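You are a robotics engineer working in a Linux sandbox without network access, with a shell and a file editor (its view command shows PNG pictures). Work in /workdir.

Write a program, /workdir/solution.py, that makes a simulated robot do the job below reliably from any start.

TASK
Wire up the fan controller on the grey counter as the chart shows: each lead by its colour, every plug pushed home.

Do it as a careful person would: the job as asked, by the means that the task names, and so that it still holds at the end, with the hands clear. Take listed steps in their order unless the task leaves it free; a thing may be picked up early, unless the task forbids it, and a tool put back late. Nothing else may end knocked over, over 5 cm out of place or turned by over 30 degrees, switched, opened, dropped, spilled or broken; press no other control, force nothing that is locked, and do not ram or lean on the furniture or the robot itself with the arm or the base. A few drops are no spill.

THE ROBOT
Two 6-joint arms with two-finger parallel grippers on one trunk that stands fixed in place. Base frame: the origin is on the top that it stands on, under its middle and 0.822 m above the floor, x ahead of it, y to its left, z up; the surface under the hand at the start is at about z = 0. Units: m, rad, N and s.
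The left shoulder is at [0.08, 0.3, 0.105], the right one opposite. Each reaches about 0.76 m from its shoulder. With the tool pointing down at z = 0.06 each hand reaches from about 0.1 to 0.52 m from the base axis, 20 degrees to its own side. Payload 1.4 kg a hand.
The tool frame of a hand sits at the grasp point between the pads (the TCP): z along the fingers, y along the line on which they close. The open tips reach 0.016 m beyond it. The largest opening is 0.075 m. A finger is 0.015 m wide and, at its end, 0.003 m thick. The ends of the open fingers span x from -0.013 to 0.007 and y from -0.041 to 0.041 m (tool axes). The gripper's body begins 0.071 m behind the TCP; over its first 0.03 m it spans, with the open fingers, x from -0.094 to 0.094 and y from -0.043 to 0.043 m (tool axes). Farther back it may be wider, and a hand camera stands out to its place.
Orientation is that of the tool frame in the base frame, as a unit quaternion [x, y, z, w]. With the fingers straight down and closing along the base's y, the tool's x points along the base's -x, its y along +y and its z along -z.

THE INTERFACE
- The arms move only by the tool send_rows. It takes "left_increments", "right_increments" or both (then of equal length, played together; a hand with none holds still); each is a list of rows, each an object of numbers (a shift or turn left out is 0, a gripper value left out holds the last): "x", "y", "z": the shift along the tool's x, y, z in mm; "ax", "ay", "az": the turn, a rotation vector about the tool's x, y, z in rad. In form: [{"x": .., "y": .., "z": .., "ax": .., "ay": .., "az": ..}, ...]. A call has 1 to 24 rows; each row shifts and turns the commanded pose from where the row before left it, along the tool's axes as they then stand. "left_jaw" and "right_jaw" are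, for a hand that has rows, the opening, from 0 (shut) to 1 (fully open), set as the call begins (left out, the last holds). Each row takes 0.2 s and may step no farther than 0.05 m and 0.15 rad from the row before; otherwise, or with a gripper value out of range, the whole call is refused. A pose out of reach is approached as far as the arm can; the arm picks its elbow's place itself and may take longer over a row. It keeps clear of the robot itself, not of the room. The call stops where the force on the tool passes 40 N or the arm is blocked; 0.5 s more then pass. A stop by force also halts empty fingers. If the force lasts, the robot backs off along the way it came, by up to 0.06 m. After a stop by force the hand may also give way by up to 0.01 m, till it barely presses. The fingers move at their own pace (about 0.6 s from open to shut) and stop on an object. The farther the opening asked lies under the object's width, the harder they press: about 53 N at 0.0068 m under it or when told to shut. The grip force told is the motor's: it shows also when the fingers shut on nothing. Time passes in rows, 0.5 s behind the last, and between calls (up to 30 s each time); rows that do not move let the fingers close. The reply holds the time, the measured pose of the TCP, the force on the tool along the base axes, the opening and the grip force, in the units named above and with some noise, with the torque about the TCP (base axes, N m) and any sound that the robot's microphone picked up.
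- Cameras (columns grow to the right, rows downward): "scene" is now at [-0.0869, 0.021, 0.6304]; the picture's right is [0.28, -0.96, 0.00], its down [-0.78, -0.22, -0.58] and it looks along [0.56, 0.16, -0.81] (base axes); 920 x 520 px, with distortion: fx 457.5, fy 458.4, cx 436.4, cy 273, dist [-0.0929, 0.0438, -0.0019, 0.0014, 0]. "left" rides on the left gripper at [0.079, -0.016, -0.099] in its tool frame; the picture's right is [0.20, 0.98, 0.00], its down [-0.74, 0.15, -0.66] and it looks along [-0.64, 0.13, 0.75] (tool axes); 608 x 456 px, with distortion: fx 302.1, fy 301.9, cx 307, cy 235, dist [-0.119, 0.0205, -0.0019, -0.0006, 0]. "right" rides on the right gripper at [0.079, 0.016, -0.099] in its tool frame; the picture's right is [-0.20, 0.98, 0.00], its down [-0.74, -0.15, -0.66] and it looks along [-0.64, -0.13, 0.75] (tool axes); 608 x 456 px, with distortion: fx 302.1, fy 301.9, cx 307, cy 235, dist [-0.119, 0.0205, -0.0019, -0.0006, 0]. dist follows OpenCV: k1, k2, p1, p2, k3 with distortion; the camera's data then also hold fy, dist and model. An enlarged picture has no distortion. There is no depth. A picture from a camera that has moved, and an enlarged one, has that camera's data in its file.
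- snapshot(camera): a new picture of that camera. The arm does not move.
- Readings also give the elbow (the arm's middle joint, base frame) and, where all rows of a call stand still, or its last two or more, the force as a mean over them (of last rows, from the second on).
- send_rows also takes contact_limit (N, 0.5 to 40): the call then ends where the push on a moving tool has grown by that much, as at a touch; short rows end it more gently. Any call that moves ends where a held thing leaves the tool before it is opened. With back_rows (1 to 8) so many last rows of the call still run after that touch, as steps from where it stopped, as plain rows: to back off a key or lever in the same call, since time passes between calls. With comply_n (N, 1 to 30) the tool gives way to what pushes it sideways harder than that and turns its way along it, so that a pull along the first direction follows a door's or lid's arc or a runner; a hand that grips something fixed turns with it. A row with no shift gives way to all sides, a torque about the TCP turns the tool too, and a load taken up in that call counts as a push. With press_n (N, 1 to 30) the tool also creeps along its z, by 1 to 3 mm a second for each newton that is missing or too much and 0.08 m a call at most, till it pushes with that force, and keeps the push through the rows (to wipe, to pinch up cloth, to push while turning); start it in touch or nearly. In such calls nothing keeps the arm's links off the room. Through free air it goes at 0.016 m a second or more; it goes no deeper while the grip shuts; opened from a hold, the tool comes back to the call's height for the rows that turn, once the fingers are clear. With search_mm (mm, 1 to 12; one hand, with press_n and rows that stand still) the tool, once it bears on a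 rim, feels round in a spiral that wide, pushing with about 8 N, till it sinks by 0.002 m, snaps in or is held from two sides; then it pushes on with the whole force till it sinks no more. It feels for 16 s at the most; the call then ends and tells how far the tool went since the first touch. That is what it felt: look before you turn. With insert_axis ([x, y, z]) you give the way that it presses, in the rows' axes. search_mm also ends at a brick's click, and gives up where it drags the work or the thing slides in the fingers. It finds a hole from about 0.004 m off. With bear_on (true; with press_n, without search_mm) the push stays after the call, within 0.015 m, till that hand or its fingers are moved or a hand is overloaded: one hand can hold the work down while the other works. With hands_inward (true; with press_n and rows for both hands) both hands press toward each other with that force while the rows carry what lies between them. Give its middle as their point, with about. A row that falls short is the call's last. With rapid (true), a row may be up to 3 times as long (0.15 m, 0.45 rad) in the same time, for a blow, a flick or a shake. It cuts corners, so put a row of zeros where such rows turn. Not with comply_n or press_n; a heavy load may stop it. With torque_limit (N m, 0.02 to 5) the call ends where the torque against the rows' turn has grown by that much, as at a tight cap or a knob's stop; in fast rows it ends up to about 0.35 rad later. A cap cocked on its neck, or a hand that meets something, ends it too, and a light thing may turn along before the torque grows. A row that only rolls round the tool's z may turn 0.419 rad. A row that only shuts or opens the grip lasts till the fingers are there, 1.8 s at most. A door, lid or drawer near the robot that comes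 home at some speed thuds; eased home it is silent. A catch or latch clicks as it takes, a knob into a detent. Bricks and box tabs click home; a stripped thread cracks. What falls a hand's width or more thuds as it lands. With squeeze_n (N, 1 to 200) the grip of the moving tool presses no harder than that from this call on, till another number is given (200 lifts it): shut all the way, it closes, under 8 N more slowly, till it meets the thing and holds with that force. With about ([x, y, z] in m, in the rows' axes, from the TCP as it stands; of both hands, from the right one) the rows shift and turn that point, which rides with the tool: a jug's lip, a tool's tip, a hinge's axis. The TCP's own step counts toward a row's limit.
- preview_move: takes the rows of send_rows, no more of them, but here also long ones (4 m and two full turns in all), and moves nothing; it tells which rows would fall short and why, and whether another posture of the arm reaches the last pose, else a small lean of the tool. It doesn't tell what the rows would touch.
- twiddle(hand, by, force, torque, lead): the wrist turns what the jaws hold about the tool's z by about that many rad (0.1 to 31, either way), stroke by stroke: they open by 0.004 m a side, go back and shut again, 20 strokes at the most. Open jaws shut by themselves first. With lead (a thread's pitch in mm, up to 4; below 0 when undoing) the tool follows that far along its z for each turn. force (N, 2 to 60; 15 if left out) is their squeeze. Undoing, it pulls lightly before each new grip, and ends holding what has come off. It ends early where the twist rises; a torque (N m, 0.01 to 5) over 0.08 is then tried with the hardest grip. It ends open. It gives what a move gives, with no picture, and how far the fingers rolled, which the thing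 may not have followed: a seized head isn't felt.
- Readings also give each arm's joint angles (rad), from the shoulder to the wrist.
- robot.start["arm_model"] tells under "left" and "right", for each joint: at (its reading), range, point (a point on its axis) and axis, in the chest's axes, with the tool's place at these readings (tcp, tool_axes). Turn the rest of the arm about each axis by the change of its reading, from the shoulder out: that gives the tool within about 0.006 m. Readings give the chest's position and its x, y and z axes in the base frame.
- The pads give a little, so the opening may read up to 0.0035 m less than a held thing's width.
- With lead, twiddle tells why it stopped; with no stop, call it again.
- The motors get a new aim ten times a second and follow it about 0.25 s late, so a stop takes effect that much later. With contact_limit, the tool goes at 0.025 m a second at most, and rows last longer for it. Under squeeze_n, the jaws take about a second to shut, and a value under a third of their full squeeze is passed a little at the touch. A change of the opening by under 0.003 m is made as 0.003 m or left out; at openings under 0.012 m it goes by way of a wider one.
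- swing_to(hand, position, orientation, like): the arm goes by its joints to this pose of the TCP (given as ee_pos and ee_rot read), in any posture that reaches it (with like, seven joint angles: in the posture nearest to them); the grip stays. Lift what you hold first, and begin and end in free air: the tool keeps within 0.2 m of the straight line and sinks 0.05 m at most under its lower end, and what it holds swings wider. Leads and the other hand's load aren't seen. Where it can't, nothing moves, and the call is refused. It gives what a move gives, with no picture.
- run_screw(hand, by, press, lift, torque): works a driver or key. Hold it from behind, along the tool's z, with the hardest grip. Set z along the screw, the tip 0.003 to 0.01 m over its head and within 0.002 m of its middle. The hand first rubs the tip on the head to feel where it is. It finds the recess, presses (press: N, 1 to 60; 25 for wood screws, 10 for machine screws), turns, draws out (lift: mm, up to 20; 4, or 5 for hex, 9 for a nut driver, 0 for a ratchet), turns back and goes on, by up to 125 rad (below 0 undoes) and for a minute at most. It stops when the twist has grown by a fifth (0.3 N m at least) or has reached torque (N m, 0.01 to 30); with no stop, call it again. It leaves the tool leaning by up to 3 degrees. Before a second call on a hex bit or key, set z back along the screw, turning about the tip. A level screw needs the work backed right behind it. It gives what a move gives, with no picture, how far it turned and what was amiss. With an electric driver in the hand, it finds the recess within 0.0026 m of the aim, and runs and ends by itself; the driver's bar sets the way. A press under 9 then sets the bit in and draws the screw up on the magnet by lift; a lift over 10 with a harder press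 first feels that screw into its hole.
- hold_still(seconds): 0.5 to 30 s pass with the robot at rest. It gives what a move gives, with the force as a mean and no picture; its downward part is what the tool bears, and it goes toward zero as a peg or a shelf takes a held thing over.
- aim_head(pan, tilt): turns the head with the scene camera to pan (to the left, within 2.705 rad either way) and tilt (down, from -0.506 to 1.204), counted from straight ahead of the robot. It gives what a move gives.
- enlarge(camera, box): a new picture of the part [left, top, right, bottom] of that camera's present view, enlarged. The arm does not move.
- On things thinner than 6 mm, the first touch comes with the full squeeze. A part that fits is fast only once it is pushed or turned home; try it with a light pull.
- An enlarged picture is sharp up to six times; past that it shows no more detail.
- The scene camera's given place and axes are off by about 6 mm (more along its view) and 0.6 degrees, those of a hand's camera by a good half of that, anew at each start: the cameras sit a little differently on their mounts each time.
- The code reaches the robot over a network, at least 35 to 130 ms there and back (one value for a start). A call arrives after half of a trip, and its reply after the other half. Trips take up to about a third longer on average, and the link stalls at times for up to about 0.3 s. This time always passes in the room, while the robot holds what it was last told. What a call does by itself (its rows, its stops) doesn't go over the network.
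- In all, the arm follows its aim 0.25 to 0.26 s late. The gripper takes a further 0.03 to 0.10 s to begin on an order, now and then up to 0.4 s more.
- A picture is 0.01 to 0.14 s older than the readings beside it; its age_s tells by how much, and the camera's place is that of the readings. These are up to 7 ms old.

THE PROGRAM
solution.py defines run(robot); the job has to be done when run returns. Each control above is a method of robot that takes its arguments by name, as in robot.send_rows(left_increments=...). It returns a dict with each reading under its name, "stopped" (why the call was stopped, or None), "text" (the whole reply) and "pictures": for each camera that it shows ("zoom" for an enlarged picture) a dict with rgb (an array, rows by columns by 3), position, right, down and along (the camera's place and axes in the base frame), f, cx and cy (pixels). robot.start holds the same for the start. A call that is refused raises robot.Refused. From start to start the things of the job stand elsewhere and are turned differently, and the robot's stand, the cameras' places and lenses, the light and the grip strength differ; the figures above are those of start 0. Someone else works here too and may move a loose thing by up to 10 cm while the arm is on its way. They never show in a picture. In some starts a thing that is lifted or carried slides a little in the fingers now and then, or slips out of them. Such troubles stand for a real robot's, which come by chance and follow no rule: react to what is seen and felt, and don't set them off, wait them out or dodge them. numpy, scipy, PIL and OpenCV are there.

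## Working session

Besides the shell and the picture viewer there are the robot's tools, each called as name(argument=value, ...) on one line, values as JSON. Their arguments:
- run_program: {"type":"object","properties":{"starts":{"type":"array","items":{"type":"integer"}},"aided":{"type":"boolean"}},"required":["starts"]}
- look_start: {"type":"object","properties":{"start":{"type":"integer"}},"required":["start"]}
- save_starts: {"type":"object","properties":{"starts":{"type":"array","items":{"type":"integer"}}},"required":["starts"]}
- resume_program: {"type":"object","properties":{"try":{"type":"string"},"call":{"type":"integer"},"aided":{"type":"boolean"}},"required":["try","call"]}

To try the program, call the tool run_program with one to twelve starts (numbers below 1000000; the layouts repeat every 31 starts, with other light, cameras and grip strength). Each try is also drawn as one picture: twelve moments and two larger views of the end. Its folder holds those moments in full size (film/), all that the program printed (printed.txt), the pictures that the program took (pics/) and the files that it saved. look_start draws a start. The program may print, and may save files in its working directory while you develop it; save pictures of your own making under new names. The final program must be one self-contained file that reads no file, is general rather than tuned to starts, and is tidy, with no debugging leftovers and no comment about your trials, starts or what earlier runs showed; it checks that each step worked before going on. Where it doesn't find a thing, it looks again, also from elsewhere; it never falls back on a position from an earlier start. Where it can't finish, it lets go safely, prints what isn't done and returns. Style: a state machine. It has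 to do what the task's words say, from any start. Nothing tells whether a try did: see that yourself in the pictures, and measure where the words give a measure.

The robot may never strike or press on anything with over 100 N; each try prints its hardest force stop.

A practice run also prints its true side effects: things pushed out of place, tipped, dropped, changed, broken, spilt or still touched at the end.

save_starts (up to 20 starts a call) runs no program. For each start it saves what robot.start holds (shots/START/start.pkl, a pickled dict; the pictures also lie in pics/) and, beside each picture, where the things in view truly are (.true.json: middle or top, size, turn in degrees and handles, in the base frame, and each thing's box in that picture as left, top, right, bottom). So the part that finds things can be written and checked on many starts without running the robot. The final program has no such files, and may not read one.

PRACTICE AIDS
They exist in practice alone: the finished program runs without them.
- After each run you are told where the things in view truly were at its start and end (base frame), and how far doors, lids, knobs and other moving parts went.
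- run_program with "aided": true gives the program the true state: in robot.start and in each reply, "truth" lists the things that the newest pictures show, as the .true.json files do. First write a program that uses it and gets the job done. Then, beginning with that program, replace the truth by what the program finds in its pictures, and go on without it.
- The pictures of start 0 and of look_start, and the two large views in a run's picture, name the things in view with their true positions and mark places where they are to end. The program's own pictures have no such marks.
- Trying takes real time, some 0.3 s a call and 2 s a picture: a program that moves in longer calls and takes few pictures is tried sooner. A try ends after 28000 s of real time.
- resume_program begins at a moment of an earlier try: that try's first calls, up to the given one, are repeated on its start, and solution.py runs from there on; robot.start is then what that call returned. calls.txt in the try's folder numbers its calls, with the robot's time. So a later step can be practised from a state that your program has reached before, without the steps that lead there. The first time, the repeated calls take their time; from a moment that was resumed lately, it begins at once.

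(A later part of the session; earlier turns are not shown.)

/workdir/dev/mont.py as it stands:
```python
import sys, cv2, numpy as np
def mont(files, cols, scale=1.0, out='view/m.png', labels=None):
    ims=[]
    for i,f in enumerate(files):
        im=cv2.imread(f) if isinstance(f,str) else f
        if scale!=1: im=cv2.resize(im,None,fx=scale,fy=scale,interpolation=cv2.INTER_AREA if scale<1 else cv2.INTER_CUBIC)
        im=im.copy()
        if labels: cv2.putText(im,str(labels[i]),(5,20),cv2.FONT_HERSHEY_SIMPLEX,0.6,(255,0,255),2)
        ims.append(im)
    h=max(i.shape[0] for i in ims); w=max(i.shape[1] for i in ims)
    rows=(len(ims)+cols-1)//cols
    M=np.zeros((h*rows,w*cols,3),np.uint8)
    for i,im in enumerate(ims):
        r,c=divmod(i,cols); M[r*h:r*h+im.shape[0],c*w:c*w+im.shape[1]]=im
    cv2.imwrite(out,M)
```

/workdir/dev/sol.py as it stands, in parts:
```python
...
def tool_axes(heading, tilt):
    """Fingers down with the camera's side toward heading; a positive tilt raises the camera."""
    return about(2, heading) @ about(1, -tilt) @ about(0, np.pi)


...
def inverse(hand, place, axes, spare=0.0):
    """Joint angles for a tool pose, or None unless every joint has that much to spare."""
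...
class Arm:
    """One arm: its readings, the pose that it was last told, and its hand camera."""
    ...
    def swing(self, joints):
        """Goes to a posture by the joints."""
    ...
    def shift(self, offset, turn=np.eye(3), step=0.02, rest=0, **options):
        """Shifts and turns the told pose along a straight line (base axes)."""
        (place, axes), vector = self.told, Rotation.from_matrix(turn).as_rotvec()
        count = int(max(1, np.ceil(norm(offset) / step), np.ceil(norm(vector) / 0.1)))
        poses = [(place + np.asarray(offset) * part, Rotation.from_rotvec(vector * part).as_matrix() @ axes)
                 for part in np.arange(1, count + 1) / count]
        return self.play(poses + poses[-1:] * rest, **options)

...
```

```bash
cd /workdir; cat dev/parts/50_job.py; cat dev/dbg.py; cat dev/w.py
```

```text
# --------------------------------------------------------------------------- the job

@dataclass
class Held:
    """A plug in the fingers (tool frame)."""
    pose: np.ndarray
    score: float

    def __post_init__(self):
        (self.front,), (self.axis,) = held_pose(self.pose[None])
        self.angle = self.pose[3]


class Job:
    """The state machine: each state is a method that returns the next one."""

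    def __init__(self, robot):
        self.robot = robot
        self.arms = {hand: Arm(robot, hand) for hand in SIDE}
        self.counter = Counter(robot)
        self.attempts = dict.fromkeys(SOCKETS, 0)
        self.colour = self.socket = self.other_end = None
        self.arm = self.plug = self.held = self.tilt = self.flipped = self.after_pick = self.up = None

    def run(self):
        state = self.prepare
        while state:
            try:
                state = state()
            except (Setback, self.robot.Refused) as trouble:
                print(f"{self.colour} lead, {self.socket}: {trouble}")
                state = self.recover

    # ---- moving about

    def travel(self, arm, place, axes, opening=None):
        goal = inverse(arm.hand, place, axes)
        if goal is None:
            raise Setback("the place is out of reach")
        if arm.parked:
            arm.swing(raised(goal, 0.6))
        start = inverse(arm.hand, *arm.told)
        postures = self.counter.route(arm.hand, arm.joints if start is None else start, goal, PICK_OPENING)
        if not arm.follow(postures, opening=opening):
            raise Setback("the arm was stopped on its way")

    def park(self, arm):
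        if not arm.parked:
            arm.swing(raised(arm.joints, 0.5))
            arm.swing(PARK)
            arm.parked = True

    # ---- planning

    def can_take(self, hand, plug, tilt, flipped=False):
        place, axes = plug.grasp(tilt, flipped)
        return (inverse(hand, place, axes, 0.08) is not None and inverse(hand, place + 0.05 * UP, axes, 0.05) is not None
                and self.counter.clearance(place, axes) > min(0.01, plug.centre[2]) - 0.005 * (plug.centre[2] > TOP) - 0.003)

    def insertion_heading(self, hand):
        """The best heading for this arm at the present socket, or None if it cannot work there."""
        socket, options = self.counter.socket(self.socket), []
        for turn in (0, 0.2, -0.2, 0.4, -0.4):
            heading = bearing(shoulder(hand) - socket) + turn
            axes = tool_axes(heading, -INSERT_ANGLE)
            place = socket + REACH * UP - axes @ PINCH
            if all(inverse(hand, place + rise * UP, axes, 0.1) is not None for rise in (0, 0.04)):
                room = self.counter.clearance(place + 0.01 * UP, axes)
                options.append((min(room, 0.02) - 0.005 * abs(turn), heading))
        return max(options)[1] if options else None

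    def inserting_hands(self):
        """The hands that may seat a plug in the present socket; behind the controller only the outer one."""
        hands = [hand for hand in SIDE if self.insertion_heading(hand) is not None]
        x, y = SOCKETS[self.socket]
        outer = "right" if any(SOCKETS[name][1] > y and SOCKETS[name][0] == x for name in self.counter.seated) else "left"
        return [outer] if x > 0 and outer in hands else hands

    def spots(self):
        """Places on the open counter that the present lead can reach, and a measure of the clutter there."""
        counter = self.counter
        grid = np.stack(np.meshgrid(np.arange(0.10, 0.50, 0.025), np.arange(-0.35, 0.58, 0.025), [0.006]), axis=-1)
        grid = grid.reshape(-1, 3)
        blocks = np.vstack([CASES, TABS, BACKDROP])
        free = (block_distance(counter.to_panel(grid), blocks) > 0.035) & (block_distance(grid, ROBOT_FEET) > 0.04)
        if self.other_end in counter.seated:
            free &= norm(grid - counter.socket(self.other_end), axis=1) < TETHER - 0.04
        return grid[free], counter.clutter([colour for colour in PIN_LENGTH if colour != self.colour])

    def resting_pose(self, plug, suits):
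        """The nearest place and direction for a plug to lie that suits; None if there is none."""
        spots, clutter = self.spots()
        options = []
        for heading in np.radians(np.arange(0, 360, 15)):
            axis = direction(heading)
            crowding = np.max([ramp(clutter(spots + along * axis), 0.02, 0.008) for along in (0.02, 0, -0.02, -0.04)], axis=0)
            costs = norm(spots - plug.centre, axis=1) + 0.06 * abs(wrap(heading - plug.heading)) + 0.15 * crowding
            options += [(cost, Plug(spot, axis)) for cost, spot in zip(costs, spots)]
        options.sort(key=lambda option: option[0])
        return next(((cost, option) for cost, option in options if suits(option)), None)

    def plans(self, plug, hands):
        """Ways to get this plug into one of these hands, as (cost, hand, tilt, flipped, next state, resting pose)."""
        def ready(option, hand, play):
            return all(self.can_take(hand, Plug(option.centre, direction(option.heading + turn)), LOW_TILT)
                       for turn in (0, play, -play))

        direct = [(0, hand, LOW_TILT, False, self.stand, None) for hand in hands if self.can_take(hand, plug, LOW_TILT)]
        if direct:
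            return direct
        found = []
        for hand, flipped in product(SIDE, (False, True)):
            tilt = next((tilt for tilt in np.radians([15, 0, -15, -30]) if self.can_take(hand, plug, tilt, flipped)), None)
            if tilt is None:
                continue
            if hand in hands and not flipped:
                effort, state = 0.1, self.flatten
                choice = self.resting_pose(plug, lambda option: ready(option, hand, 0.05))
            else:
                effort, state = 0.5, self.lay_down
                choice = self.resting_pose(plug, lambda option: self.can_take(hand, option, tilt, flipped)
                                           and any(ready(option, other, 0.3) for other in hands))
            if choice:
                found.append((effort + choice[0], hand, tilt, flipped, state, choice[1]))
        return found

    # ---- states

    def prepare(self):
        for arm in self.arms.values():
            arm.calibrate()
            self.park(arm)
        for pan, tilt in ((0.28, 0.98), (0.2, 0.9), (0.36, 1.04)):
            self.counter.aim(pan, tilt)
            if self.counter.find_devices():
                return self.survey
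        print("Not done: the controller and its devices were not found.")
        return None

    def survey(self):
        """Chooses the next empty socket, finds a plug for it and decides how to take it."""
        empty = [(colour, socket, other) for colour, *ends in WIRING for socket, other in (ends, ends[::-1])
                 if socket not in self.counter.seated and self.attempts[socket] < 4]
        if not empty:
            return self.finish
        self.colour, self.socket, self.other_end = empty[0]
        self.attempts[self.socket] += 1
        for arm in self.arms.values():
            self.park(arm)
        self.counter.photograph()
        plugs = self.counter.loose_plugs(self.colour)
        plugs = [plug for plug in plugs[:1 if self.other_end in self.counter.seated else 2] if plug.score > 0.65]
        hands = self.inserting_hands()
        options = [(*plan, plug) for plug in plugs for plan in self.plans(plug, hands)]
        if not options:
            raise Setback("no plug lies where a hand can take it")
        _, hand, self.tilt, self.flipped, self.after_pick, self.target, self.plug = min(
            options, key=lambda option: option[0] - option[-1].score)
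        self.arm = self.arms[hand]
        return self.pick

    def sight_plug(self, expected, width, tolerance, depth_doubt):
        """The loose plug near the expected one, as the hand camera sees it."""
        view = self.arm.look_at(expected.centre, width)
        found = find_plugs(view, view.colour_map(self.colour, self.arm.grey),
                           lambda pixel: view.at_height(pixel, expected.centre[2]), depth_doubt)
        near = [Plug(centre, axis, score) for score, centre, axis in found
                if score > 0.65 and norm(centre - expected.centre) < tolerance]
        return min(near, default=None, key=lambda plug: norm(plug.centre - expected.centre) - 0.1 * plug.score)

    def pick(self):
        arm, plug = self.arm, self.plug
        plug = Plug(plug.centre + arm.ground * UP, direction(plug.heading))
        place, axes = plug.grasp(self.tilt, self.flipped)
        self.travel(arm, place + 0.05 * UP, axes, PICK_OPENING)
        for height, width, tolerance in ((0.022, 380, 0.12), (0.008, 220, 0.02)):
            seen = self.sight_plug(plug, width, tolerance, 0.006)
            if seen is None or not self.can_take(arm.hand, seen, self.tilt, self.flipped) and tolerance > 0.1 and \
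                    norm(seen.centre - plug.centre) > 0.03:
                raise Setback("the plug is not where it was")
            plug = Plug(seen.centre, direction(seen.heading))
            place, axes = plug.grasp(self.tilt, self.flipped)
            arm.shift((place - arm.place) * [1, 1, 0], axes @ arm.axes.T)
            arm.go(place + height * UP, axes, step=0.01)
        arm.touch(0.022)
        arm.shift(0.001 * UP)
        arm.grip(0, squeeze_n=200)
        if not arm.holds_plug():
            raise Setback("the fingers missed the plug")
        arm.shift(0.05 * UP, step=0.01)
        if not self.flipped:
            self.measure(np.pi / 2 - self.tilt)
        return self.after_pick

    def measure(self, angle):
        """Fits the held plug in a close picture."""
        arm = self.arm
        view = arm.look(PINCH + 0.016 * np.array([np.sin(angle), 0, np.cos(angle)]), 160)
        self.held = Held(*fit_held_plug(view, view.colour_map(self.colour, arm.grey), self.colour, angle))
        if not arm.holds_plug() or self.held.score < 0.55:
            raise Setback("the plug is not properly in the fingers")

    def lay_down(self):
        """Puts the plug where the inserting hand can take it."""
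        arm = self.arm
        place, axes = self.target.grasp(self.tilt, self.flipped)
        self.travel(arm, place + 0.04 * UP, axes)
        arm.shift(-0.018 * UP)
        arm.touch(0.04)
        arm.grip(PICK_OPENING)
        arm.shift(0.05 * UP, step=0.01)
        return self.survey

    def flatten(self):
        """Presses the plug flat on the counter with the hand tilted, so that it turns in a light grip."""
        arm = self.arm
        place, axes = self.target.grasp(LOW_TILT)
        self.travel(arm, place + 0.05 * UP, axes)
        arm.shift(-0.02 * UP)
        arm.touch(0.045, 2)
        arm.grip(0, squeeze_n=2)
        arm.touch(0.025, 5)
        arm.grip(0, squeeze_n=200)
        arm.shift(0.05 * UP, step=0.01)
        self.measure(np.pi / 2 - LOW_TILT)
        return self.stand

    def stand(self):
        """Stands the plug on its pin and leans the hand over, so that the plug turns along the fingers."""
        arm, socket = self.arm, self.counter.socket(self.socket)
        spots, clutter = self.spots()
        costs = norm(spots - arm.place, axis=1) + norm(spots - socket, axis=1) + 0.4 * ramp(clutter(spots), 0.03, 0.012)
        for _ in range(3):
            tip = self.held.front + PIN_LENGTH[self.colour] * self.held.axis
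            for spot in spots[np.argsort(costs)]:
                heading = bearing(shoulder(arm.hand) - spot)
                axes = tool_axes(heading, -min(self.held.angle - 0.03, np.radians(55)))
                place = spot * [1, 1, 0] - axes @ tip
                path = [place + 0.04 * UP, place, place + 0.03 * direction(heading)]
                if all(inverse(arm.hand, point, axes, 0.1) is not None and self.counter.clearance(point, axes) > 0.02
                       for point in path):
                    break
            else:
                raise Setback("there is no room to stand the plug up")
            self.travel(arm, place + 0.025 * UP, axes)
            arm.touch(0.05, 2.5)
            arm.grip(0, squeeze_n=2)
            lean = self.held.angle - INSERT_ANGLE
            across = 0.03 * lean / 0.5 * direction(heading)
            start, axes = arm.told
            arm.play([(start + across * part - min(0.012, 0.002 + 0.036 * part) * UP, axes) for part in np.arange(1, 7) / 6])
            arm.grip(0, squeeze_n=200)
            arm.shift(0.045 * UP, step=0.01)
            self.measure(INSERT_ANGLE + 0.1)
            if self.held.angle < np.radians(34):
                return self.aim
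        raise Setback("the plug does not turn in the fingers")

    def sight_socket(self, guess, reach, width):
        """Fits the held plug and the socket's ring in one picture; returns the ring's centre and normal."""
        arm = self.arm
        view = arm.look(self.held.front + 0.003 * self.held.axis, width)
        held = Held(*fit_held_plug(view, view.colour_map(self.colour, arm.grey), self.colour, self.held.angle))
        if held.score > 0.75:
            self.held = held
        hidden = np.zeros(view.rgb.shape[:2], np.uint8)
        outline = np.concatenate([np.concatenate(ends, axis=1)[0] for ends in held_lines(view, self.held.pose[None], self.colour)[:4]])
        cv2.fillConvexPoly(hidden, cv2.convexHull(outline.astype(np.int32)), 1)
        centre, normal, score = fit_ring(arm.in_base(view), guess, reach, cv2.dilate(hidden, np.ones((7, 7))) > 0)
        if score < 0.4 or not arm.holds_plug():
            raise Setback("the socket is not seen under the plug")
        return centre, normal

    def tip(self):
        return self.arm.place + self.arm.axes @ (self.held.front + PIN_LENGTH[self.colour] * self.held.axis)

    def aim(self):
        """Brings the pin, upright, just over the hole."""
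        arm, ring = self.arm, self.counter.socket(self.socket)
        axes = tool_axes(self.insertion_heading(arm.hand), -self.held.angle)
        tip = self.held.front + PIN_LENGTH[self.colour] * self.held.axis
        self.travel(arm, ring + 0.035 * UP - axes @ tip, axes)
        arm.shift(-0.015 * UP)
        for reach, width, height in ((0.022, 300, 0.007), (0.006, 170, 0.003), (0.004, 170, 0.003), (0.004, 170, 0.003)):
            ring, self.up = self.sight_socket(ring, reach, width)
            turn = turn_between(arm.axes @ self.held.axis, -self.up)
            miss = ring + height * self.up - self.tip()
            if height < 0.005 and norm(np.cross(miss, self.up)) < 0.0005 and np.trace(turn) > 1 + 2 * np.cos(0.035):
                break
            arm.shift(miss + (np.eye(3) - turn) @ (self.tip() - arm.place), turn, step=0.005)
        self.ring = ring
        return self.push

    def push(self):
        """Pushes the plug home."""
        arm = self.arm
        arm.heard = ""
        arm.touch(0.012, 5)
        self.ring, _ = self.sight_socket(self.ring, 0.004, 170)
        for _ in range(14):
            arm.shift(-0.0025 * UP)
            if "snap" in arm.heard and arm.force[2] > 12 or arm.force[2] > 28:
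                break
        self.ring, _ = self.sight_socket(self.ring, 0.004, 170)
        gap = (arm.place + arm.axes @ self.held.front - self.ring) @ self.up
        if gap > 0.002:
            arm.shift(0.03 * UP)
            self.attempts[self.socket] += 1
            if self.attempts[self.socket] > 4:
                raise Setback("the plug does not go in")
            return self.aim
        self.counter.seated[self.socket] = self.colour
        return self.release

    def release(self):
        arm = self.arm
        for _ in range(8):
            if arm.force[2] < 4:
                break
            arm.shift(np.clip(arm.force / 6000, -0.003, 0.003))
        arm.grip(PICK_OPENING)
        arm.shift(-0.08 * arm.axes[:, 2], step=0.01, contact_limit=5)
        return self.survey

    def recover(self):
        arm = self.arm
        if arm and not arm.parked:
            arm.grip(PICK_OPENING, squeeze_n=200)
            arm.shift(0.04 * UP, step=0.01)
        return self.survey

    def finish(self):
        for arm in self.arms.values():
            self.park(arm)
        missing = [socket for socket in SOCKETS if socket not in self.counter.seated]
        print("Not done: no plug is home in " + ", ".join(missing) if missing else "All twelve plugs are home.")
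        return None


def run(robot):
    Job(robot).run()
"""dev-only tracing: wraps sol's functions, writes log.txt and overlay jpgs into the run folder."""
import sys,os,pickle,functools,traceback; sys.path.insert(0,'/workdir/dev')
import numpy as np, cv2, sol
from sol import *
np.set_printoptions(precision=1,suppress=True,linewidth=200)
class G: n=0; calls=0; t=0; job=None; log=None; truth=None; state=''; shots=True; stop=None
def L(*a): print('%4d %5.0f'%(G.calls,G.t),*a,file=G.log,flush=True)
def mm(v): return np.round(np.asarray(v)*1000,1)
def bgr(V): return np.ascontiguousarray(np.clip(V.rgb,0,255)[:,:,::-1].astype(np.uint8))
def save(im,tag):
    G.n+=1; os.makedirs('dbg',exist_ok=True); cv2.imwrite('dbg/%04d_%s.jpg'%(G.calls,tag),im,[1,88])
def ln(im,a,b,c=(255,0,255)): cv2.line(im,tuple((a*16).astype(int)),tuple((b*16).astype(int)),c,1,cv2.LINE_AA,4)
class Proxy:
    def __init__(s,r): s._r=r; s.start=r.start; s.Refused=r.Refused
    def __getattr__(s,k):
        f=getattr(s._r,k)
        def g(**a):
            rep=f(**a); G.calls+=1; G.t=rep.get('time',G.t)
            if 'truth' in rep: G.truth=rep['truth']
            if k in('send_rows','swing_to'):
                h=a.get('hand') or ('left' if 'left_increments' in a else 'right')
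                ex=[l[:110] for l in rep['text'].split('\n') if not l.startswith(('left_','right_','chest','head pan','time','left joints','right joints'))]
                o={x:(round(v,3) if isinstance(v,float) else v) for x,v in a.items() if not x.endswith('ments') and x not in('hand','position','orientation','like')}
                L('     .',k[:5],h[0],len(a.get(h+'_increments',[])),o or '','p',mm(rep[h+'_ee_pos']),'F',np.array(rep[h+'_wrist_force']),'w',mm(rep[h+'_gripper_width']),ex or '')
            return rep
        return g
def hook(obj,name,after):
    f=getattr(obj,name)
    @functools.wraps(f)
    def g(*a,**k):
        r=f(*a,**k); after(r,*a,**k); return r
    setattr(obj,name,g)
def a_find(r,view,mask,*a,**k):
    im=bgr(view)
    for sc,p,ax in r[:6]:
        u=view.project([p,p+ax*0.03]).astype(int); cv2.arrowedLine(im,tuple(u[0]),tuple(u[1]),(255,0,255),1,tipLength=0.2); cv2.putText(im,'%.2f'%sc,tuple(u[1]),0,0.6,(255,0,255),2)
    L('  plugs',G.job.colour,[(round(float(sc),2),mm(p).round().tolist(),int(np.degrees(bearing(ax))),int(np.degrees(np.arcsin(ax[2])))) for sc,p,ax in r[:3]])
    save(im,'scene' if im.shape[1]>1000 else 'find')
def a_held(r,view,mask,colour,angle,*a,**k):
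    p,s=r[:2]; im=bgr(view); fr,ax=held_pose(p[None])
    for A,B in held_lines(view,p[None],colour):
        for a,b in zip(A[0],B[0]): ln(im,a,b)
    cv2.circle(im,tuple(view.project(fr[0]+ax[0]*PIN_LENGTH[colour]).astype(int)),2,(0,255,0),-1)
    L('  held %.2f'%s,mm(p[:3]),np.degrees(p[3:])); G.im=im; G.imcall=G.calls; save(im,'held')
def a_ring(r,view,guess,*a,**k):
    c,n,s=r[:3]; im=G.im if G.imcall==G.calls else bgr(view); j=G.job
    for u in view.project(ring_points(c[None],n[None,:2]/n[2],RING_RADIUS))[0]: cv2.circle(im,tuple((u*16).astype(int)),14,(0,0,255),-1,cv2.LINE_AA,4)
    L('  ring %.2f'%s,'at',mm(c),'-guess',mm(c-guess),'-tip',mm(c-j.tip()),'n',np.degrees(n[:2]),'plug',np.degrees(-(j.arm.axes@j.held.axis)[:2])); save(im,'held')
def a_cal(r,views): L('  camera',mm(r[0]),round(r[1],2))
def a_panel(r,view): L('  panel',mm(r[0]),np.degrees(r[1]).round(1),round(r[2],2))
hook(sol,'find_plugs',a_find); hook(sol,'fit_held_plug',a_held); hook(sol,'fit_ring',a_ring); hook(sol,'fit_hand_camera',a_cal); hook(sol,'fit_panel',a_panel)
class Stop(Exception): pass
def state(name):
    f=getattr(Job,name)
    @functools.wraps(f)
    def g(s):
        G.job=s; G.state=name
        if name=='survey' and s.counter.origin is not None:
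            os.makedirs('st',exist_ok=True); c=s.counter
            pickle.dump(dict(calls=G.calls,arms={h:{k:v for k,v in vars(a).items() if k!='robot'} for h,a in s.arms.items()},counter={k:v for k,v in vars(c).items() if k not in('robot','view','maps','fixed_colours')},
                 fixed={k:(np.packbits(v),v.shape) for k,v in c.fixed_colours.items()},job={k:v for k,v in vars(s).items() if isinstance(v,(dict,list,int,float,str,set)) and k!='arms'}),open('st/%d.pkl'%G.calls,'wb'))
            if G.stop and G.stop(s): raise Stop()
        L('==',name,s.colour,s.socket,s.arm.hand if s.arm else '',*(['tilt %d flip %d'%(np.degrees(s.tilt),s.flipped),s.after_pick.__name__,(mm(s.target.centre),int(np.degrees(s.target.heading))) if s.target else ''] if name=='pick' else []))
        try: r=f(s)
        except Exception as e:
            L('!!',type(e).__name__,e); raise
        finally:
            if G.shots and name in G.shots: save(bgr(View.of(s.robot.snapshot(camera='scene')['pictures']['scene'])),'after_'+name)
        return r
    setattr(Job,name,g)
for n in 'prepare survey pick lay_down flatten stand aim push release recover finish inspect nudge reseat search'.split():
    if hasattr(Job,n): state(n)
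def main(robot,shots=(),stop=None,resume=None):
    G.log=open('log.txt','w'); G.shots=shots; G.stop=stop; job=Job.__new__(Job); robot=Proxy(robot)
    if resume:
        d=pickle.load(open(resume,'rb')); G.calls=d['calls']; robot.start=dict(robot.start); robot.start['pictures']=pickle.load(open('/workdir/shots/0/start.pkl','rb'))['pictures']
    job.__init__(robot); G.job=job
    if resume:
        for h,a in job.arms.items(): vars(a).update(d['arms'][h])
        vars(job.counter).update(d['counter']); vars(job).update(d['job']); job.counter.fixed_colours={k:np.unpackbits(v)[:s[0]*s[1]].reshape(s)>0 for k,(v,s) in d['fixed'].items()}
        job.prepare=job.survey
    try: job.run()
    except Stop: print('dev stop')
    except Exception: print(traceback.format_exc()[-1200:])
    print('calls',G.calls,'time',G.t)
def load_job(robot,resume):
    G.log=open('log.txt','w'); G.shots=(); job=Job.__new__(Job); robot=Proxy(robot); d=pickle.load(open(resume,'rb'))
    robot.start=dict(robot.start); robot.start['pictures']=pickle.load(open('/workdir/shots/0/start.pkl','rb'))['pictures']
    job.__init__(robot); G.job=job
    for h,a in job.arms.items(): vars(a).update({k:d['arms'][h][k] for k in('lens','grey')})
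    vars(job.counter).update(d['counter']); vars(job).update(d['job']); job.counter.fixed_colours={k:np.unpackbits(v)[:s[0]*s[1]].reshape(s)>0 for k,(v,s) in d['fixed'].items()}
    return job
import sys,glob,os; sys.path.insert(0,'/workdir/dev')
from mont import *
# usage: w.py run cols width [pattern|a-b ...]   (dbg pictures)
run=sys.argv[1]; run=sorted(glob.glob('/workdir/runs/*' if run=='-' else '/workdir/runs/'+run+'*'))[-1]
fs=sorted(glob.glob(run+'/dbg/*.jpg')); pats=[s for s in sys.argv[4:] if not s[0].isdigit()]; rng=[[int(x) for x in (s+'-'+s).split('-')[:2]] for s in sys.argv[4:] if s[0].isdigit()]
fs=[f for f in fs if (not pats or any(p in os.path.basename(f) for p in pats)) and (not rng or any(a<=int(os.path.basename(f)[:4])<=b for a,b in rng))]
W=int(sys.argv[3]); ims=[cv2.imread(f) for f in fs]; ims=[cv2.resize(i,(W,int(W*i.shape[0]/i.shape[1])),interpolation=cv2.INTER_AREA) for i in ims]
mont(ims,int(sys.argv[2]),1,os.environ.get('O','/workdir/view/m0.png'),[os.path.basename(f)[:-4] for f in fs]); print(run,len(fs))
```

View /workdir/start0/pics/000_scene.png

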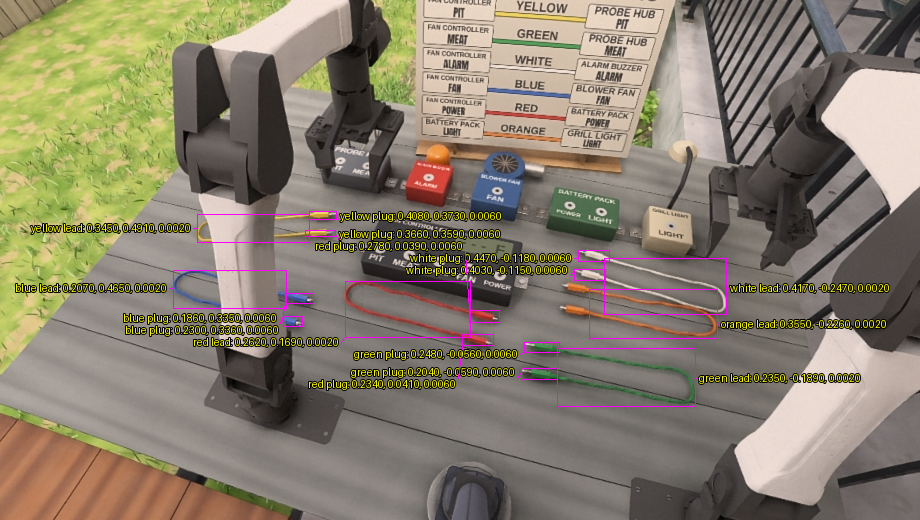

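```bash
cd /workdir; cat runs/017_start0/log.txt | cut -c1-200 | sed -n 1,140p
```

```text
   0     0 == prepare None None 
   1     3      . send_ l 11 {'left_jaw': 1.0} p [297.  281.4 129.6] F [ 1.7 -0.4  0.5] w 75.0 
   3     4      . send_ l 2 {'left_jaw': 1.0} p [269.9 262.7 129.8] F [0.7 0.2 0.6] w 75.0 
   4     4   camera [  86.8  -17.3 -102.4] 0.75
   5     5      . swing l 0  p [236.8 258.9 216.6] F [-1.3 -0.1 -0.1] w 75.0 
   6     7      . swing l 0  p [195.  337.6 603.2] F [0.1 1.6 0.3] w 75.0 
   7    10      . send_ r 11 {'right_jaw': 1.0} p [ 297.4 -280.9  129.9] F [0.6 0.2 1.4] w 75.0 
   9    10      . send_ r 2 {'right_jaw': 1.0} p [ 269.2 -261.6  129.1] F [-0.6 -0.9  0.9] w 75.0 
  10    10   camera [ 75.3  13.3 -97.2] 0.76
  11    12      . swing r 0  p [ 236.7 -258.2  215.1] F [-0.3  1.   0.4] w 75.0 
  12    14      . swing r 0  p [ 195.6 -261.   602.4] F [-0.7 -0.9 -1.4] w 75.0 
  18    15   panel [340.5 140. ] 0.4 0.8
  18    15 == survey None None 
  22    15   plugs blue [(0.98, [231.0, 345.0, 6.0], -84, -9), (0.94, [186.0, 343.0, 7.0], -87, 0), (0.6, [188.0, 552.0, 4.0], 78, -4)]
  22    15 == pick blue controller FAN left tilt 33 flip 0 stand 
  23    18      . swing l 0  p [229.2 365.2 145.9] F [0.5 1.  0.6] w 75.0 
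  24    20      . send_ l 8 {'left_jaw': 0.32} p [226.7 357.9  64.7] F [-1.3 -1.8  0.4] w 24.2 
  25    20   plugs blue [(0.99, [236.0, 338.0, 18.0], -84, 0), (0.91, [192.0, 335.0, 7.0], -91, -29)]
  26    21      . send_ l 1  p [233.1 352.2  65.3] F [ 0.1  0.6 -0.3] w 24.2 
  27    22      . send_ l 2  p [234.1 350.8  49.5] F [0.4 0.1 0.6] w 24.2 
  28    22   plugs blue [(1.0, [235.0, 338.0, 18.0], -87, -1), (0.95, [192.0, 334.0, 13.0], -100, -36)]
  29    23      . send_ l 1  p [239.5 353.   48.1] F [-0.2 -0.4 -0.2] w 24.2 
  30    24      . send_ l 2  p [233.8 348.8  37.3] F [ 0.1  0.2 -0.1] w 24.2 
  31    26      . send_ l 8 {'contact_limit': 3.0} p [233.5 349.   20.6] F [-0.6  0.8  0. ] w 24.2 ['stopped in row 8 (left hand): the force on the tool changed by as much as was asked; the commanded 
  32    27      . send_ l 1  p [234.3 349.9  20.9] F [-0.5  0.3 -0.5] w 24.2 
  33    29      . send_ l 5 {'squeeze_n': 200, 'left_jaw': 0.0} p [234.4 349.7  20.9] F [-0.5  0.7  1.5] w 10.7 
  34    30      . send_ l 5  p [235.8 350.1  69.4] F [-0.1 -0.3 -0.5] w 10.7 
  35    30   held 1.06 [18.  -3.4  0.1] [56.7 -0.6 -9.5]
  36    30 == stand blue controller FAN left
  37    36      . send_ l 24  p [282.2 102.8 144.7] F [ 1.2 -0.1  0.9] w 10.7 
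  38    39      . send_ l 11  p [214.7  13.3  54.4] F [-0.9  0.2  0.3] w 10.7 
  39    41      . send_ l 17 {'contact_limit': 2.5} p [214.5  11.9  41.6] F [ 0.3 -0.1 -0.4] w 10.7 ['stopped in row 7 (left hand): the force on the tool changed by as much as was asked; the commanded
  40    43      . send_ l 5 {'squeeze_n': 2, 'left_jaw': 0.0} p [214.3  12.1  41.5] F [-0.3  0.7 -1. ] w 11.6 
  41    44      . send_ l 6  p [202.3  34.2  39.3] F [ 1.9 -2.2  1.8] w 11.6 
  42    46      . send_ l 5 {'squeeze_n': 200, 'left_jaw': 0.0} p [201.8  34.4  39. ] F [ 1.4 -0.4  3.1] w 10.7 
  43    48      . send_ l 5  p [198.1  41.1  75.4] F [ 0.1  0.6 -1.4] w 10.7 
  44    48   held 1.06 [18.  -3.  -0.1] [ 44.    0.  -10.2]
  45    49      . send_ l 4  p [195.4  33.7  62.3] F [ 0.1  0.6 -1. ] w 10.7 
  46    51      . send_ l 17 {'contact_limit': 2.5} p [194.   35.9  41.8] F [ 0.8  1.1 -0.5] w 10.7 ['stopped in row 8 (left hand): the force on the tool changed by as much as was asked; the commanded
  47    53      . send_ l 5 {'squeeze_n': 2, 'left_jaw': 0.0} p [193.9  36.2  42.1] F [-0.5  0.8 -0.2] w 11.6 
  48    55      . send_ l 6  p [189.7  44.1  39.3] F [ 0.6 -2.4  1.6] w 11.6 
  49    56      . send_ l 5 {'squeeze_n': 200, 'left_jaw': 0.0} p [189.   44.2  38.9] F [ 0.5 -0.1  3.4] w 10.7 
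  50    58      . send_ l 5  p [184.3  53.6  74.3] F [ 0.6 -0.2 -0.4] w 10.7 
  51    58   held 1.03 [16.4 -3.6  0.1] [ 54.9  -0.  -11.5]
  52    60      . send_ l 8  p [217.5  12.7  57.2] F [0.4 0.3 0.4] w 10.7 
  53    62      . send_ l 17 {'contact_limit': 2.5} p [217.9  11.7  40. ] F [ 0.1  0.  -1.3] w 10.7 ['stopped in row 8 (left hand): the force on the tool changed by as much as was asked; the commanded
  54    64      . send_ l 5 {'squeeze_n': 2, 'left_jaw': 0.0} p [218.   11.9  39.9] F [ 0.5 -1.4 -0.7] w 11.5 
  55    66      . send_ l 6  p [206.2  33.   38. ] F [ 0.7 -1.8  1. ] w 11.6 
  56    67      . send_ l 5 {'squeeze_n': 200, 'left_jaw': 0.0} p [206.   33.5  37.8] F [ 0.6 -1.3  3.3] w 10.6 
  57    69      . send_ l 5  p [202.4  39.2  73.6] F [ 0.  -0.1 -1.2] w 10.6 
  58    69   held 1.02 [16.4 -3.7 -0.1] [ 45.9  -0.  -13.7]
  58    69 !! Setback the plug does not turn in the fingers
  59    69 == recover blue controller FAN left
  60    71      . send_ l 5 {'squeeze_n': 200, 'left_jaw': 0.32} p [201.8  40.4  73.7] F [ 0.1  0.6 -0.3] w 23.6 
  61    72      . send_ l 4  p [202.3  37.9 114.4] F [ 0.3  0.4 -0.7] w 23.6 
  61    72 == survey blue controller FAN left
  62    74      . swing l 0  p [183.2  71.6 245.8] F [0.5 0.3 0.5] w 23.6 
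  63    75      . swing l 0  p [195.5 342.  599.7] F [-1.5  0.3 -0.7] w 23.6 
  67    75   plugs blue [(1.0, [185.0, 280.0, 7.0], 121, 0), (0.94, [215.0, 7.0, 6.0], 174, -6), (0.64, [340.0, 173.0, 44.0], 0, 0)]
  67    75 == pick blue controller FAN left tilt 33 flip 0 stand 
  68    78      . swing l 0  p [199.6 255.6 129.9] F [ 0.1 -0.5 -0.3] w 23.6 
  69    80      . send_ l 7 {'left_jaw': 0.32} p [191.9 268.5  65.4] F [-0.1  0.3 -0.5] w 23.6 
  70    80   plugs blue [(0.79, [170.0, 275.0, 16.0], 118, -75)]
  71    80      . send_ l 1  p [179.1 263.8  65.3] F [ 0.5 -0.1  0. ] w 23.6 
  72    82      . send_ l 2  p [172.7 265.9  50.2] F [-0.3  1.4  1.1] w 23.6 
  73    82   plugs blue [(1.0, [172.0, 270.0, 10.0], 124, 0)]
  74    82      . send_ l 2  p [180.5 259.2  47.3] F [-0.6  0.   0.3] w 23.6 
  75    84      . send_ l 3  p [178.8 258.3  28.5] F [-0.3 -0.2 -0.6] w 23.6 
  76    86      . send_ l 8 {'contact_limit': 3.0} p [178.9 258.   16.5] F [ 0.6 -1.7  0.4] w 23.6 ['stopped in row 7 (left hand): the force on the tool changed by as much as was asked; the commanded 
  77    87      . send_ l 1  p [178.9 257.6  16.5] F [-0.4 -0.9  0.8] w 23.6 
  78    88      . send_ l 5 {'squeeze_n': 200, 'left_jaw': 0.0} p [179.3 257.4  16.5] F [-0.2 -1.   0.3] w 9.8 
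  79    90      . send_ l 5  p [181.2 256.8  63.8] F [ 0.2 -0.4  0. ] w 9.8 
  80    90   held 1.08 [23.2 -3.9 -0. ] [55.2 -0.4 14.5]
  81    90 == stand blue controller FAN left
  82    96      . send_ l 24  p [295.8 -38.7  68.7] F [-0.9  0.1 -0.8] w 9.8 
  83    98      . send_ l 17 {'contact_limit': 2.5} p [297.1 -41.2  46.8] F [-0.2  1.1 -0.5] w 9.8 ['stopped in row 10 (left hand): the force on the tool changed by as much as was asked; the commanded
  84   100      . send_ l 5 {'squeeze_n': 2, 'left_jaw': 0.0} p [297.  -41.3  46.8] F [-0.2 -0.1 -0.9] w 10.7 
  85   102      . send_ l 6  p [281.6 -18.9  39.7] F [-0.3 -1.5 -0.7] w 11.0 
  86   103      . send_ l 5 {'squeeze_n': 200, 'left_jaw': 0.0} p [281.3 -18.6  39.5] F [ 0.8 -1.8  0.9] w 10.0 
  87   105      . send_ l 5  p [279.8 -14.2  79.6] F [ 0.4 -0.2 -0.7] w 10.0 
  88   105   held 1.05 [26.  -4.5 -0.1] [17.7 -0.2 14.2]
  89   105 == aim blue controller FAN left
  90   108      . send_ l 10  p [337.1  95.6 121.2] F [-0.8  1.  -0.9] w 10.0 
  91   108      . send_ l 1  p [333.7  98.6 106.8] F [ 0.5  0.8 -0.3] w 10.0 
  92   108   held 0.97 [24.1 -2.3 -0.3] [18.  -0.4 14.8]
  92   108   ring 0.93 at [332.5  75.4  43.9] -guess [ -8.2 -14.6   3.9] -tip [ -3.8 -20.4 -17.9] n [1.5 3.7] plug [ 1.3 -0.3]
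  93   110      . send_ l 5  p [330.9  82.   93.5] F [ 1.4 -0.8  0.3] w 10.0 
  94   110   held 1.06 [24.4 -3.5 -0.2] [19.6 -0.5 14.5]
  94   110   ring 0.83 at [331.9  73.7  43.2] -guess [-0.6 -1.7 -0.7] -tip [-1.8 -2.6 -5.2] n [1.2 3.6] plug [2.7 2.4]
  95   111      . send_ l 1  p [327.   81.   90.5] F [ 1.9 -2.1  0.5] w 10.0 
  96   111   held 1.06 [24.4 -3.4 -0.2] [19.  -0.5 14.3]
  96   111   ring 0.77 at [332.1  73.7  43.4] -guess [0.3 0.  0.1] -tip [ 1.2 -0.4 -2.3] n [1.1 3.9] plug [1.1 4. ]
  97   112      . send_ l 1  p [329.4  79.2  91.3] F [-1.1  1.  -0.8] w 10.0 
  98   112   held 1.05 [24.5 -3.6 -0.2] [19.4 -0.5 14.1]
  98   112   ring 0.84 at [332.3  73.7  43.2] -guess [ 0.2 -0.  -0.2] -tip [-1.4  1.7 -3.3] n [1.2 3.9] plug [0.8 4.2]
  99   113      . send_ l 1  p [330.9  78.5  92.4] F [-1.   0.6 -0.7] w 10.0 
 100   113 == push blue controller FAN left
 101   115      . send_ l 4 {'contact_limit': 5} p [328.2  81.   85.1] F [-0.8  0.9 -2.8] w 10.0 ['stopped in row 4 (left hand): the force on the tool changed by as much as was asked; the commanded po
 102   115   held 1.04 [24.4 -3.3 -0.2] [19.2 -0.2 14.5]
 102   115   ring 0.69 at [332.7  74.3  43. ] -guess [ 0.4  0.6 -0.2] -tip [ 0.7 -0.3  2.8] n [1.1 3.7] plug [1.  3.5]
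 103   116      . send_ l 1  p [328.2  81.2  84.8] F [0.1 1.1 3.7] w 10.0 
 104   117      . send_ l 1  p [328.   81.2  83.9] F [-0.8  0.   7.8] w 10.0 
 105   118      . send_ l 1  p [327.9  81.5  82.7] F [-0.7  0.6 10.2] w 10.0 
 106   118      . send_ l 1  p [327.6  81.2  81.5] F [-1.7  1.3 13.8] w 10.0 
 107   119      . send_ l 1  p [327.9  81.5  77.9] F [-1.1  1.8  8.7] w 10.0 ['heard: snap']
 108   120      . send_ l 1  p [327.9  81.7  76.9] F [-2.2  2.7 16.7] w 10.0 
 109   120   held 0.99 [24.8 -3.8 -0.1] [19.6 -0.2 14.6]
 109   120   ring 0.68 at [332.7  75.4  41.1] -guess [-0.   1.1 -1.8] -tip [0.4 0.4 9.5] n [1.4 3.4] plug [1.  3.4]
 109   120 == release blue controller FAN left
 110   121      . send_ l 1  p [327.9  81.3  77.4] F [-2.9  3.1  7.8] w 10.0 
 111   122      . send_ l 1  p [327.7  81.5  77.7] F [-1.7  1.4  6.4] w 10.0 
 112   123      . send_ l 1  p [327.9  81.8  78. ] F [-1.3  0.   4.2] w 10.0 
 113   123      . send_ l 1  p [327.6  81.4  78.1] F [0.1 0.4 4. ] w 10.0 
 114   124      . send_ l 1  p [327.9  81.4  78.4] F [-0.8  1.1  0.7] w 10.0 
 115   126      . send_ l 5 {'left_jaw': 0.32} p [327.8  81.5  77.6] F [-1.   0.8 -0.7] w 24.0 
 116   130      . send_ l 8 {'contact_limit': 5} p [308.5 101.2 150.6] F [-0.2 -1.6 -0.8] w 24.0 
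 117   130 == survey blue controller FAN left
 118   131      . swing l 0  p [260.9 135.9 288.4] F [-0.7  0.4  0.2] w 24.0 
 119   132      . swing l 0  p [192.9 335.5 606.5] F [-0.1  1.   0.1] w 24.0 
 123   132   plugs blue [(0.99, [348.0, 91.0, 46.0], -170, 12), (0.97, [220.0, 10.0, 7.0], 110, -8), (0.53, [236.0, -31.0, 14.0], -7, -68)]
 123   132 == pick blue blower FAN left tilt 0 flip 0 flatten (array([200.,  75.,   6.]), 59)
 124   135      . swing l 0  p [216.6  25.3 260.4] F [-0.7  1.2 -1.5] w 24.0 
 125   137      . send_ l 7 {'left_jaw': 0.32} p [224.5   2.7  69.4] F [-1.6  1.4 -1.1] w 24.0 
 126   137   plugs blue [(1.0, [207.0, -3.0, 16.0], 113, -1)]
 127   138      . send_ l 1  p [212.   -9.2  68.8] F [-0.3  2.4 -0.2] w 24.0 
 128   139      . send_ l 2  p [204.7  -6.4  51.1] F [0.5 0.5 0.8] w 24.0 
 129   139   plugs blue [(0.99, [203.0, -1.0, 17.0], 116, 2)]
 130   140      . send_ l 1  p [206.8  -8.8  48.5] F [ 0.5 -2.5  0.8] w 24.0 
 131   140      . send_ l 2  p [207.   -9.2  38.2] F [ 0.4 -0.6  0.3] w 24.0 
 132   143      . send_ l 8 {'contact_limit': 3.0} p [206.7  -9.4  21.3] F [-0.7  0.6 -0.3] w 24.0 ['stopped in row 8 (left hand): the force on the tool changed by as much as was asked; the commanded 
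 133   144      . send_ l 1  p [207.5 -11.1  22.4] F [0.7 1.  0.9] w 24.0 
 134   146      . send_ l 5 {'squeeze_n': 200, 'left_jaw': 0.0} p [207.4 -10.   22.1] F [ 0.5 -0.8  1.2] w 10.1 
 135   147      . send_ l 5  p [208.3 -11.3  68.7] F [ 0.   0.3 -0.4] w 10.1 
 136   147   held 0.99 [19.2  0.6  0.1] [82.5 -0.3 12.7]
 137   147 == flatten blue blower FAN left
 138   153      . send_ l 24  p [192.2  60.  118.1] F [ 0.5  0.4 -0.2] w 10.0 
 139   154      . send_ l 2  p [191.2  61.5  62.9] F [-1.   1.1 -0.5] w 10.0 
 140   155      . send_ l 1  p [191.1  62.9  44.7] F [-0.9  0.5  0. ] w 10.0 
 141   158      . send_ l 15 {'contact_limit': 2} p [191.6  65.3  19.4] F [-1.1 -0.5  1.8] w 10.0 ['stopped in row 12 (left hand): the force on the tool changed by as much as was asked; the commanded 
 142   159      . send_ l 5 {'squeeze_n': 2, 'left_jaw': 0.0} p [191.4  65.2  19.5] F [-0.8 -0.2  1.6] w 10.9 
```

```bash
cd /workdir; grep -h "stopped in row" -r runs/017_start0/calls.txt | head -2 | cut -c1-600; head -c 1500 runs/017_start0/calls.txt; ls runs/017_start0 runs/018_start0; cat > solution.py <<'EOF'
import sys; sys.path.insert(0,'/workdir/dev')
import numpy as np, pickle
from sol import *
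def run(robot):
    a=Arm(robot,'left'); rng=np.random.default_rng(0); D=[]
    a.swing(inverse('left',np.array([0.33,0.12,0.16]),tool_axes(2.6,-0.45)))
    def rec(tag): D.append((tag,a.told,a.place,a.axes,a.joints,a.force))
    rec('swing')
    for d in np.eye(3):
        for s in [1]*6+[-1]*12+[1]*6:
            a.shift(d*s*0.0015); rec('step')
    for i in range(30):
        a.shift(rng.normal(size=3)*0.003,Rotation.from_rotvec(rng.normal(size=3)*0.015).as_matrix()); rec('rand')
        if i%5==0:
            a.shift(np.zeros(3),rest=5); rec('rest')
    r=robot.send_rows(left_increments=[{'z':0}]); print(r['text']); print({k:v for k,v in r.items() if k not in('text','pictures')})
    pickle.dump(D,open('D.pkl','wb'))
EOF
```

```text
1 2.8 s send_rows
2 2.8 s enlarge
3 3.8 s send_rows
4 3.9 s enlarge
5 5.1 s swing_to
6 6.7 s swing_to
7 9.5 s send_rows
8 9.6 s enlarge
9 10.5 s send_rows
10 10.6 s enlarge
11 11.8 s swing_to
12 13.5 s swing_to
13 14.6 s aim_head
14 14.6 s snapshot
15 14.7 s enlarge
16 14.8 s enlarge
17 14.8 s enlarge
18 14.9 s enlarge
19 15.4 s enlarge
20 15.4 s enlarge
21 15.5 s enlarge
22 15.7 s enlarge
23 17.9 s swing_to
24 20.2 s send_rows
25 20.2 s enlarge
26 21.1 s send_rows
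27 22.0 s send_rows
28 22.1 s enlarge
29 22.9 s send_rows
30 23.9 s send_rows
31 26.1 s send_rows
32 27.0 s send_rows
33 28.8 s send_rows
34 30.3 s send_rows
35 30.4 s enlarge
36 30.6 s snapshot
37 36.3 s send_rows
38 39.1 s send_rows
39 41.0 s send_rows
40 42.6 s send_rows
41 44.5 s send_rows
42 46.0 s send_rows
43 47.6 s send_rows
44 47.6 s enlarge
45 49.2 s send_rows
46 51.4 s send_rows
47 53.0 s send_rows
48 54.8 s send_rows
49 56.3 s send_rows
50 57.9 s send_rows
51 58.0 s enlarge
52 60.3 s send_rows
53 62.5 s send_rows
54 64.0 s send_rows
55 65.8 s send_rows
56 67.4 s send_rows
57 68.9 s send_rows
58 69.0 s enlarge
59 69.2 s snapshot
60 71.0 s send_rows
61 72.4 s send_rows
62 73.5 s swing_to
63 75.1 s swing_to
64 75.2 s enlarge
65 75.3 s enlarge
66 75.4 s enlarge
67 75.5 s enlarge
68 77.7 s swing_to
69 79.7 s send_rows
70 79.7 s enlarge
71 80.5 s send_rows
72 81.5 s send_rows
73 81.5 s enlarge
74 82.5 s send_rows
75 83.7 s send_rows
76 85.8 s send_rows
77 86.6 s send_rows
78 88.4 s send_rows
79 89.9 s send_roruns/017_start0:
calls.txt
dbg
film
film.png
log.txt
pics
printed.txt
solution.py
st

runs/018_start0:
D.npy
calls.txt
dbg
film
film.png
log.txt
pics
printed.txt
solution.py
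```

run_program(starts=[0])

```text
start 0: the program ran to its end; ended at 91 s after 110 calls; force stops 0; side effects: none; picture: runs/019_start0/film.png
truly, at the start (base frame, m): yellow lead middle [0.345, 0.491, 0.002]; yellow plug middle [0.366, 0.359, 0.006], turned -162.0 degrees; yellow plug middle [0.408, 0.373, 0.006], turned 18.0 degrees; green lead middle [0.235, -0.189, 0.002]; green plug middle [0.204, -0.059, 0.006], turned -176.0 degrees; green plug middle [0.248, -0.056, 0.006], turned 4.0 degrees; white lead middle [0.417, -0.247, 0.002]; white plug middle [0.403, -0.115, 0.006], turned 176.0 degrees; white plug middle [0.447, -0.118, 0.006], turned -4.0 degrees; blue lead middle [0.207, 0.465, 0.002]; blue plug middle [0.186, 0.335, 0.006], turned -180.0 degrees; blue plug middle [0.23, 0.336, 0.006], turned -180.0 degrees; red lead middle [0.262, 0.169, 0.002]; red plug middle [0.234, 0.041, 0.006], turned 178.0 degrees; red plug middle [0.278, 0.039, 0.006], turned 143.0 degrees; orange lead middle [0.355, -0.226, 0.002]
truly, at the end (base frame, m): yellow lead middle [0.345, 0.491, 0.002]; yellow plug middle [0.366, 0.359, 0.006], turned -162.0 degrees; yellow plug middle [0.408, 0.373, 0.006], turned 18.0 degrees; green lead middle [0.235, -0.189, 0.002]; green plug middle [0.204, -0.059, 0.006], turned -176.0 degrees; green plug middle [0.248, -0.056, 0.006], turned 4.0 degrees; white lead middle [0.417, -0.247, 0.002]; white plug middle [0.403, -0.115, 0.006], turned 176.0 degrees; white plug middle [0.447, -0.118, 0.006], turned -4.0 degrees; blue lead middle [0.207, 0.465, 0.002]; blue plug middle [0.186, 0.335, 0.006], turned -180.0 degrees; blue plug middle [0.23, 0.336, 0.006], turned -180.0 degrees; red lead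 middle [0.262, 0.169, 0.002]; red plug middle [0.234, 0.041, 0.006], turned 178.0 degrees; red plug middle [0.278, 0.039, 0.006], turned 143.0 degrees; orange lead middle [0.355, -0.226, 0.002]
time: 91.0
left_ee_pos: [0.3251, 0.1473, 0.1637]
left_ee_rot: [0.176, 0.944, -0.102, 0.259]
left_wrist_force: [0.9, -0.2, 1.2]
left_mean force: [1.2, -0.78, 0.57]
left_wrist_torque: [-0.03, 0.04, -0.01]
left_gripper_width: 0.075
left_grip_force: 0.1
left_joint angles: [0.483, -0.215, 0.0, 1.918, 0.876, 1.531, 0.126]
left_elbow: [0.0279, 0.3169, 0.3628]
right_ee_pos: [0.399, -0.297, 0.1305]
right_ee_rot: [0.005, 1.0, 0.004, 0.003]
right_wrist_force: [-0.6, -0.4, 1.4]
right_mean force: [0.34, -0.19, -0.22]
right_wrist_torque: [-0.03, -0.01, 0.02]
right_gripper_width: 0.075
right_grip_force: 0.2
right_joint angles: [0.003, 0.433, 0.0, 1.274, 1.429, 1.564, 0.014]
right_elbow: [0.1909, -0.299, 0.3451]
left joints allow a turn about the tool's z of: [2.269, -1.92]
chest position: [-0.0002, -0.0, 0.105]
chest axes: [[1.0, 0.0, 0.0], [0.0, 1.0, 0.0], [0.0, 0.0, 1.0]]
head pan, tilt: [0.279, 0.951]
{'stopped': None, 'time': 91.0, 'left_ee_pos': [0.3251, 0.1473, 0.1637], 'left_ee_rot': [0.176, 0.944, -0.102, 0.259], 'left_wrist_force': [0.9, -0.2, 1.2], 'left_mean force': [1.2, -0.78, 0.57], 'left_wrist_torque': [-0.03, 0.04, -0.01], 'left_gripper_width': 0.075, 'left_grip_force': 0.1, 'left_joint angles': [0.483, -0.215, 0.0, 1.918, 0.876, 1.531, 0.126], 'left_elbow': [0.0279, 0.3169, 0.3628], 'right_ee_pos': [0.399, -0.297, 0.1305], 'right_ee_rot': [0.005, 1.0, 0.004, 0.003], 'right_wrist_force': [-0.6, -0.4, 1.4], 'right_mean force': [0.34, -0.19, -0.22], 'right_wrist_torque': [-0.03, -0.01, 0.02], 'right_gripper_width': 0.075, 'right_grip_force': 0.2, 'right_joint angles': [0.003, 0.433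, 0.0, 1.274, 1.429, 1.564, 0.014], 'right_elbow': [0.1909, -0.299, 0.3451], "left joints allow a turn about the tool's z of": [2.269, -1.92], 'chest position': [-0.0002, -0.0, 0.105], 'chest axes': [[1.0, 0.0, 0.0], [0.0, 1.0, 0.0], [0.0, 0.0, 1.0]], 'head pan, tilt': [0.279, 0.951]}
```

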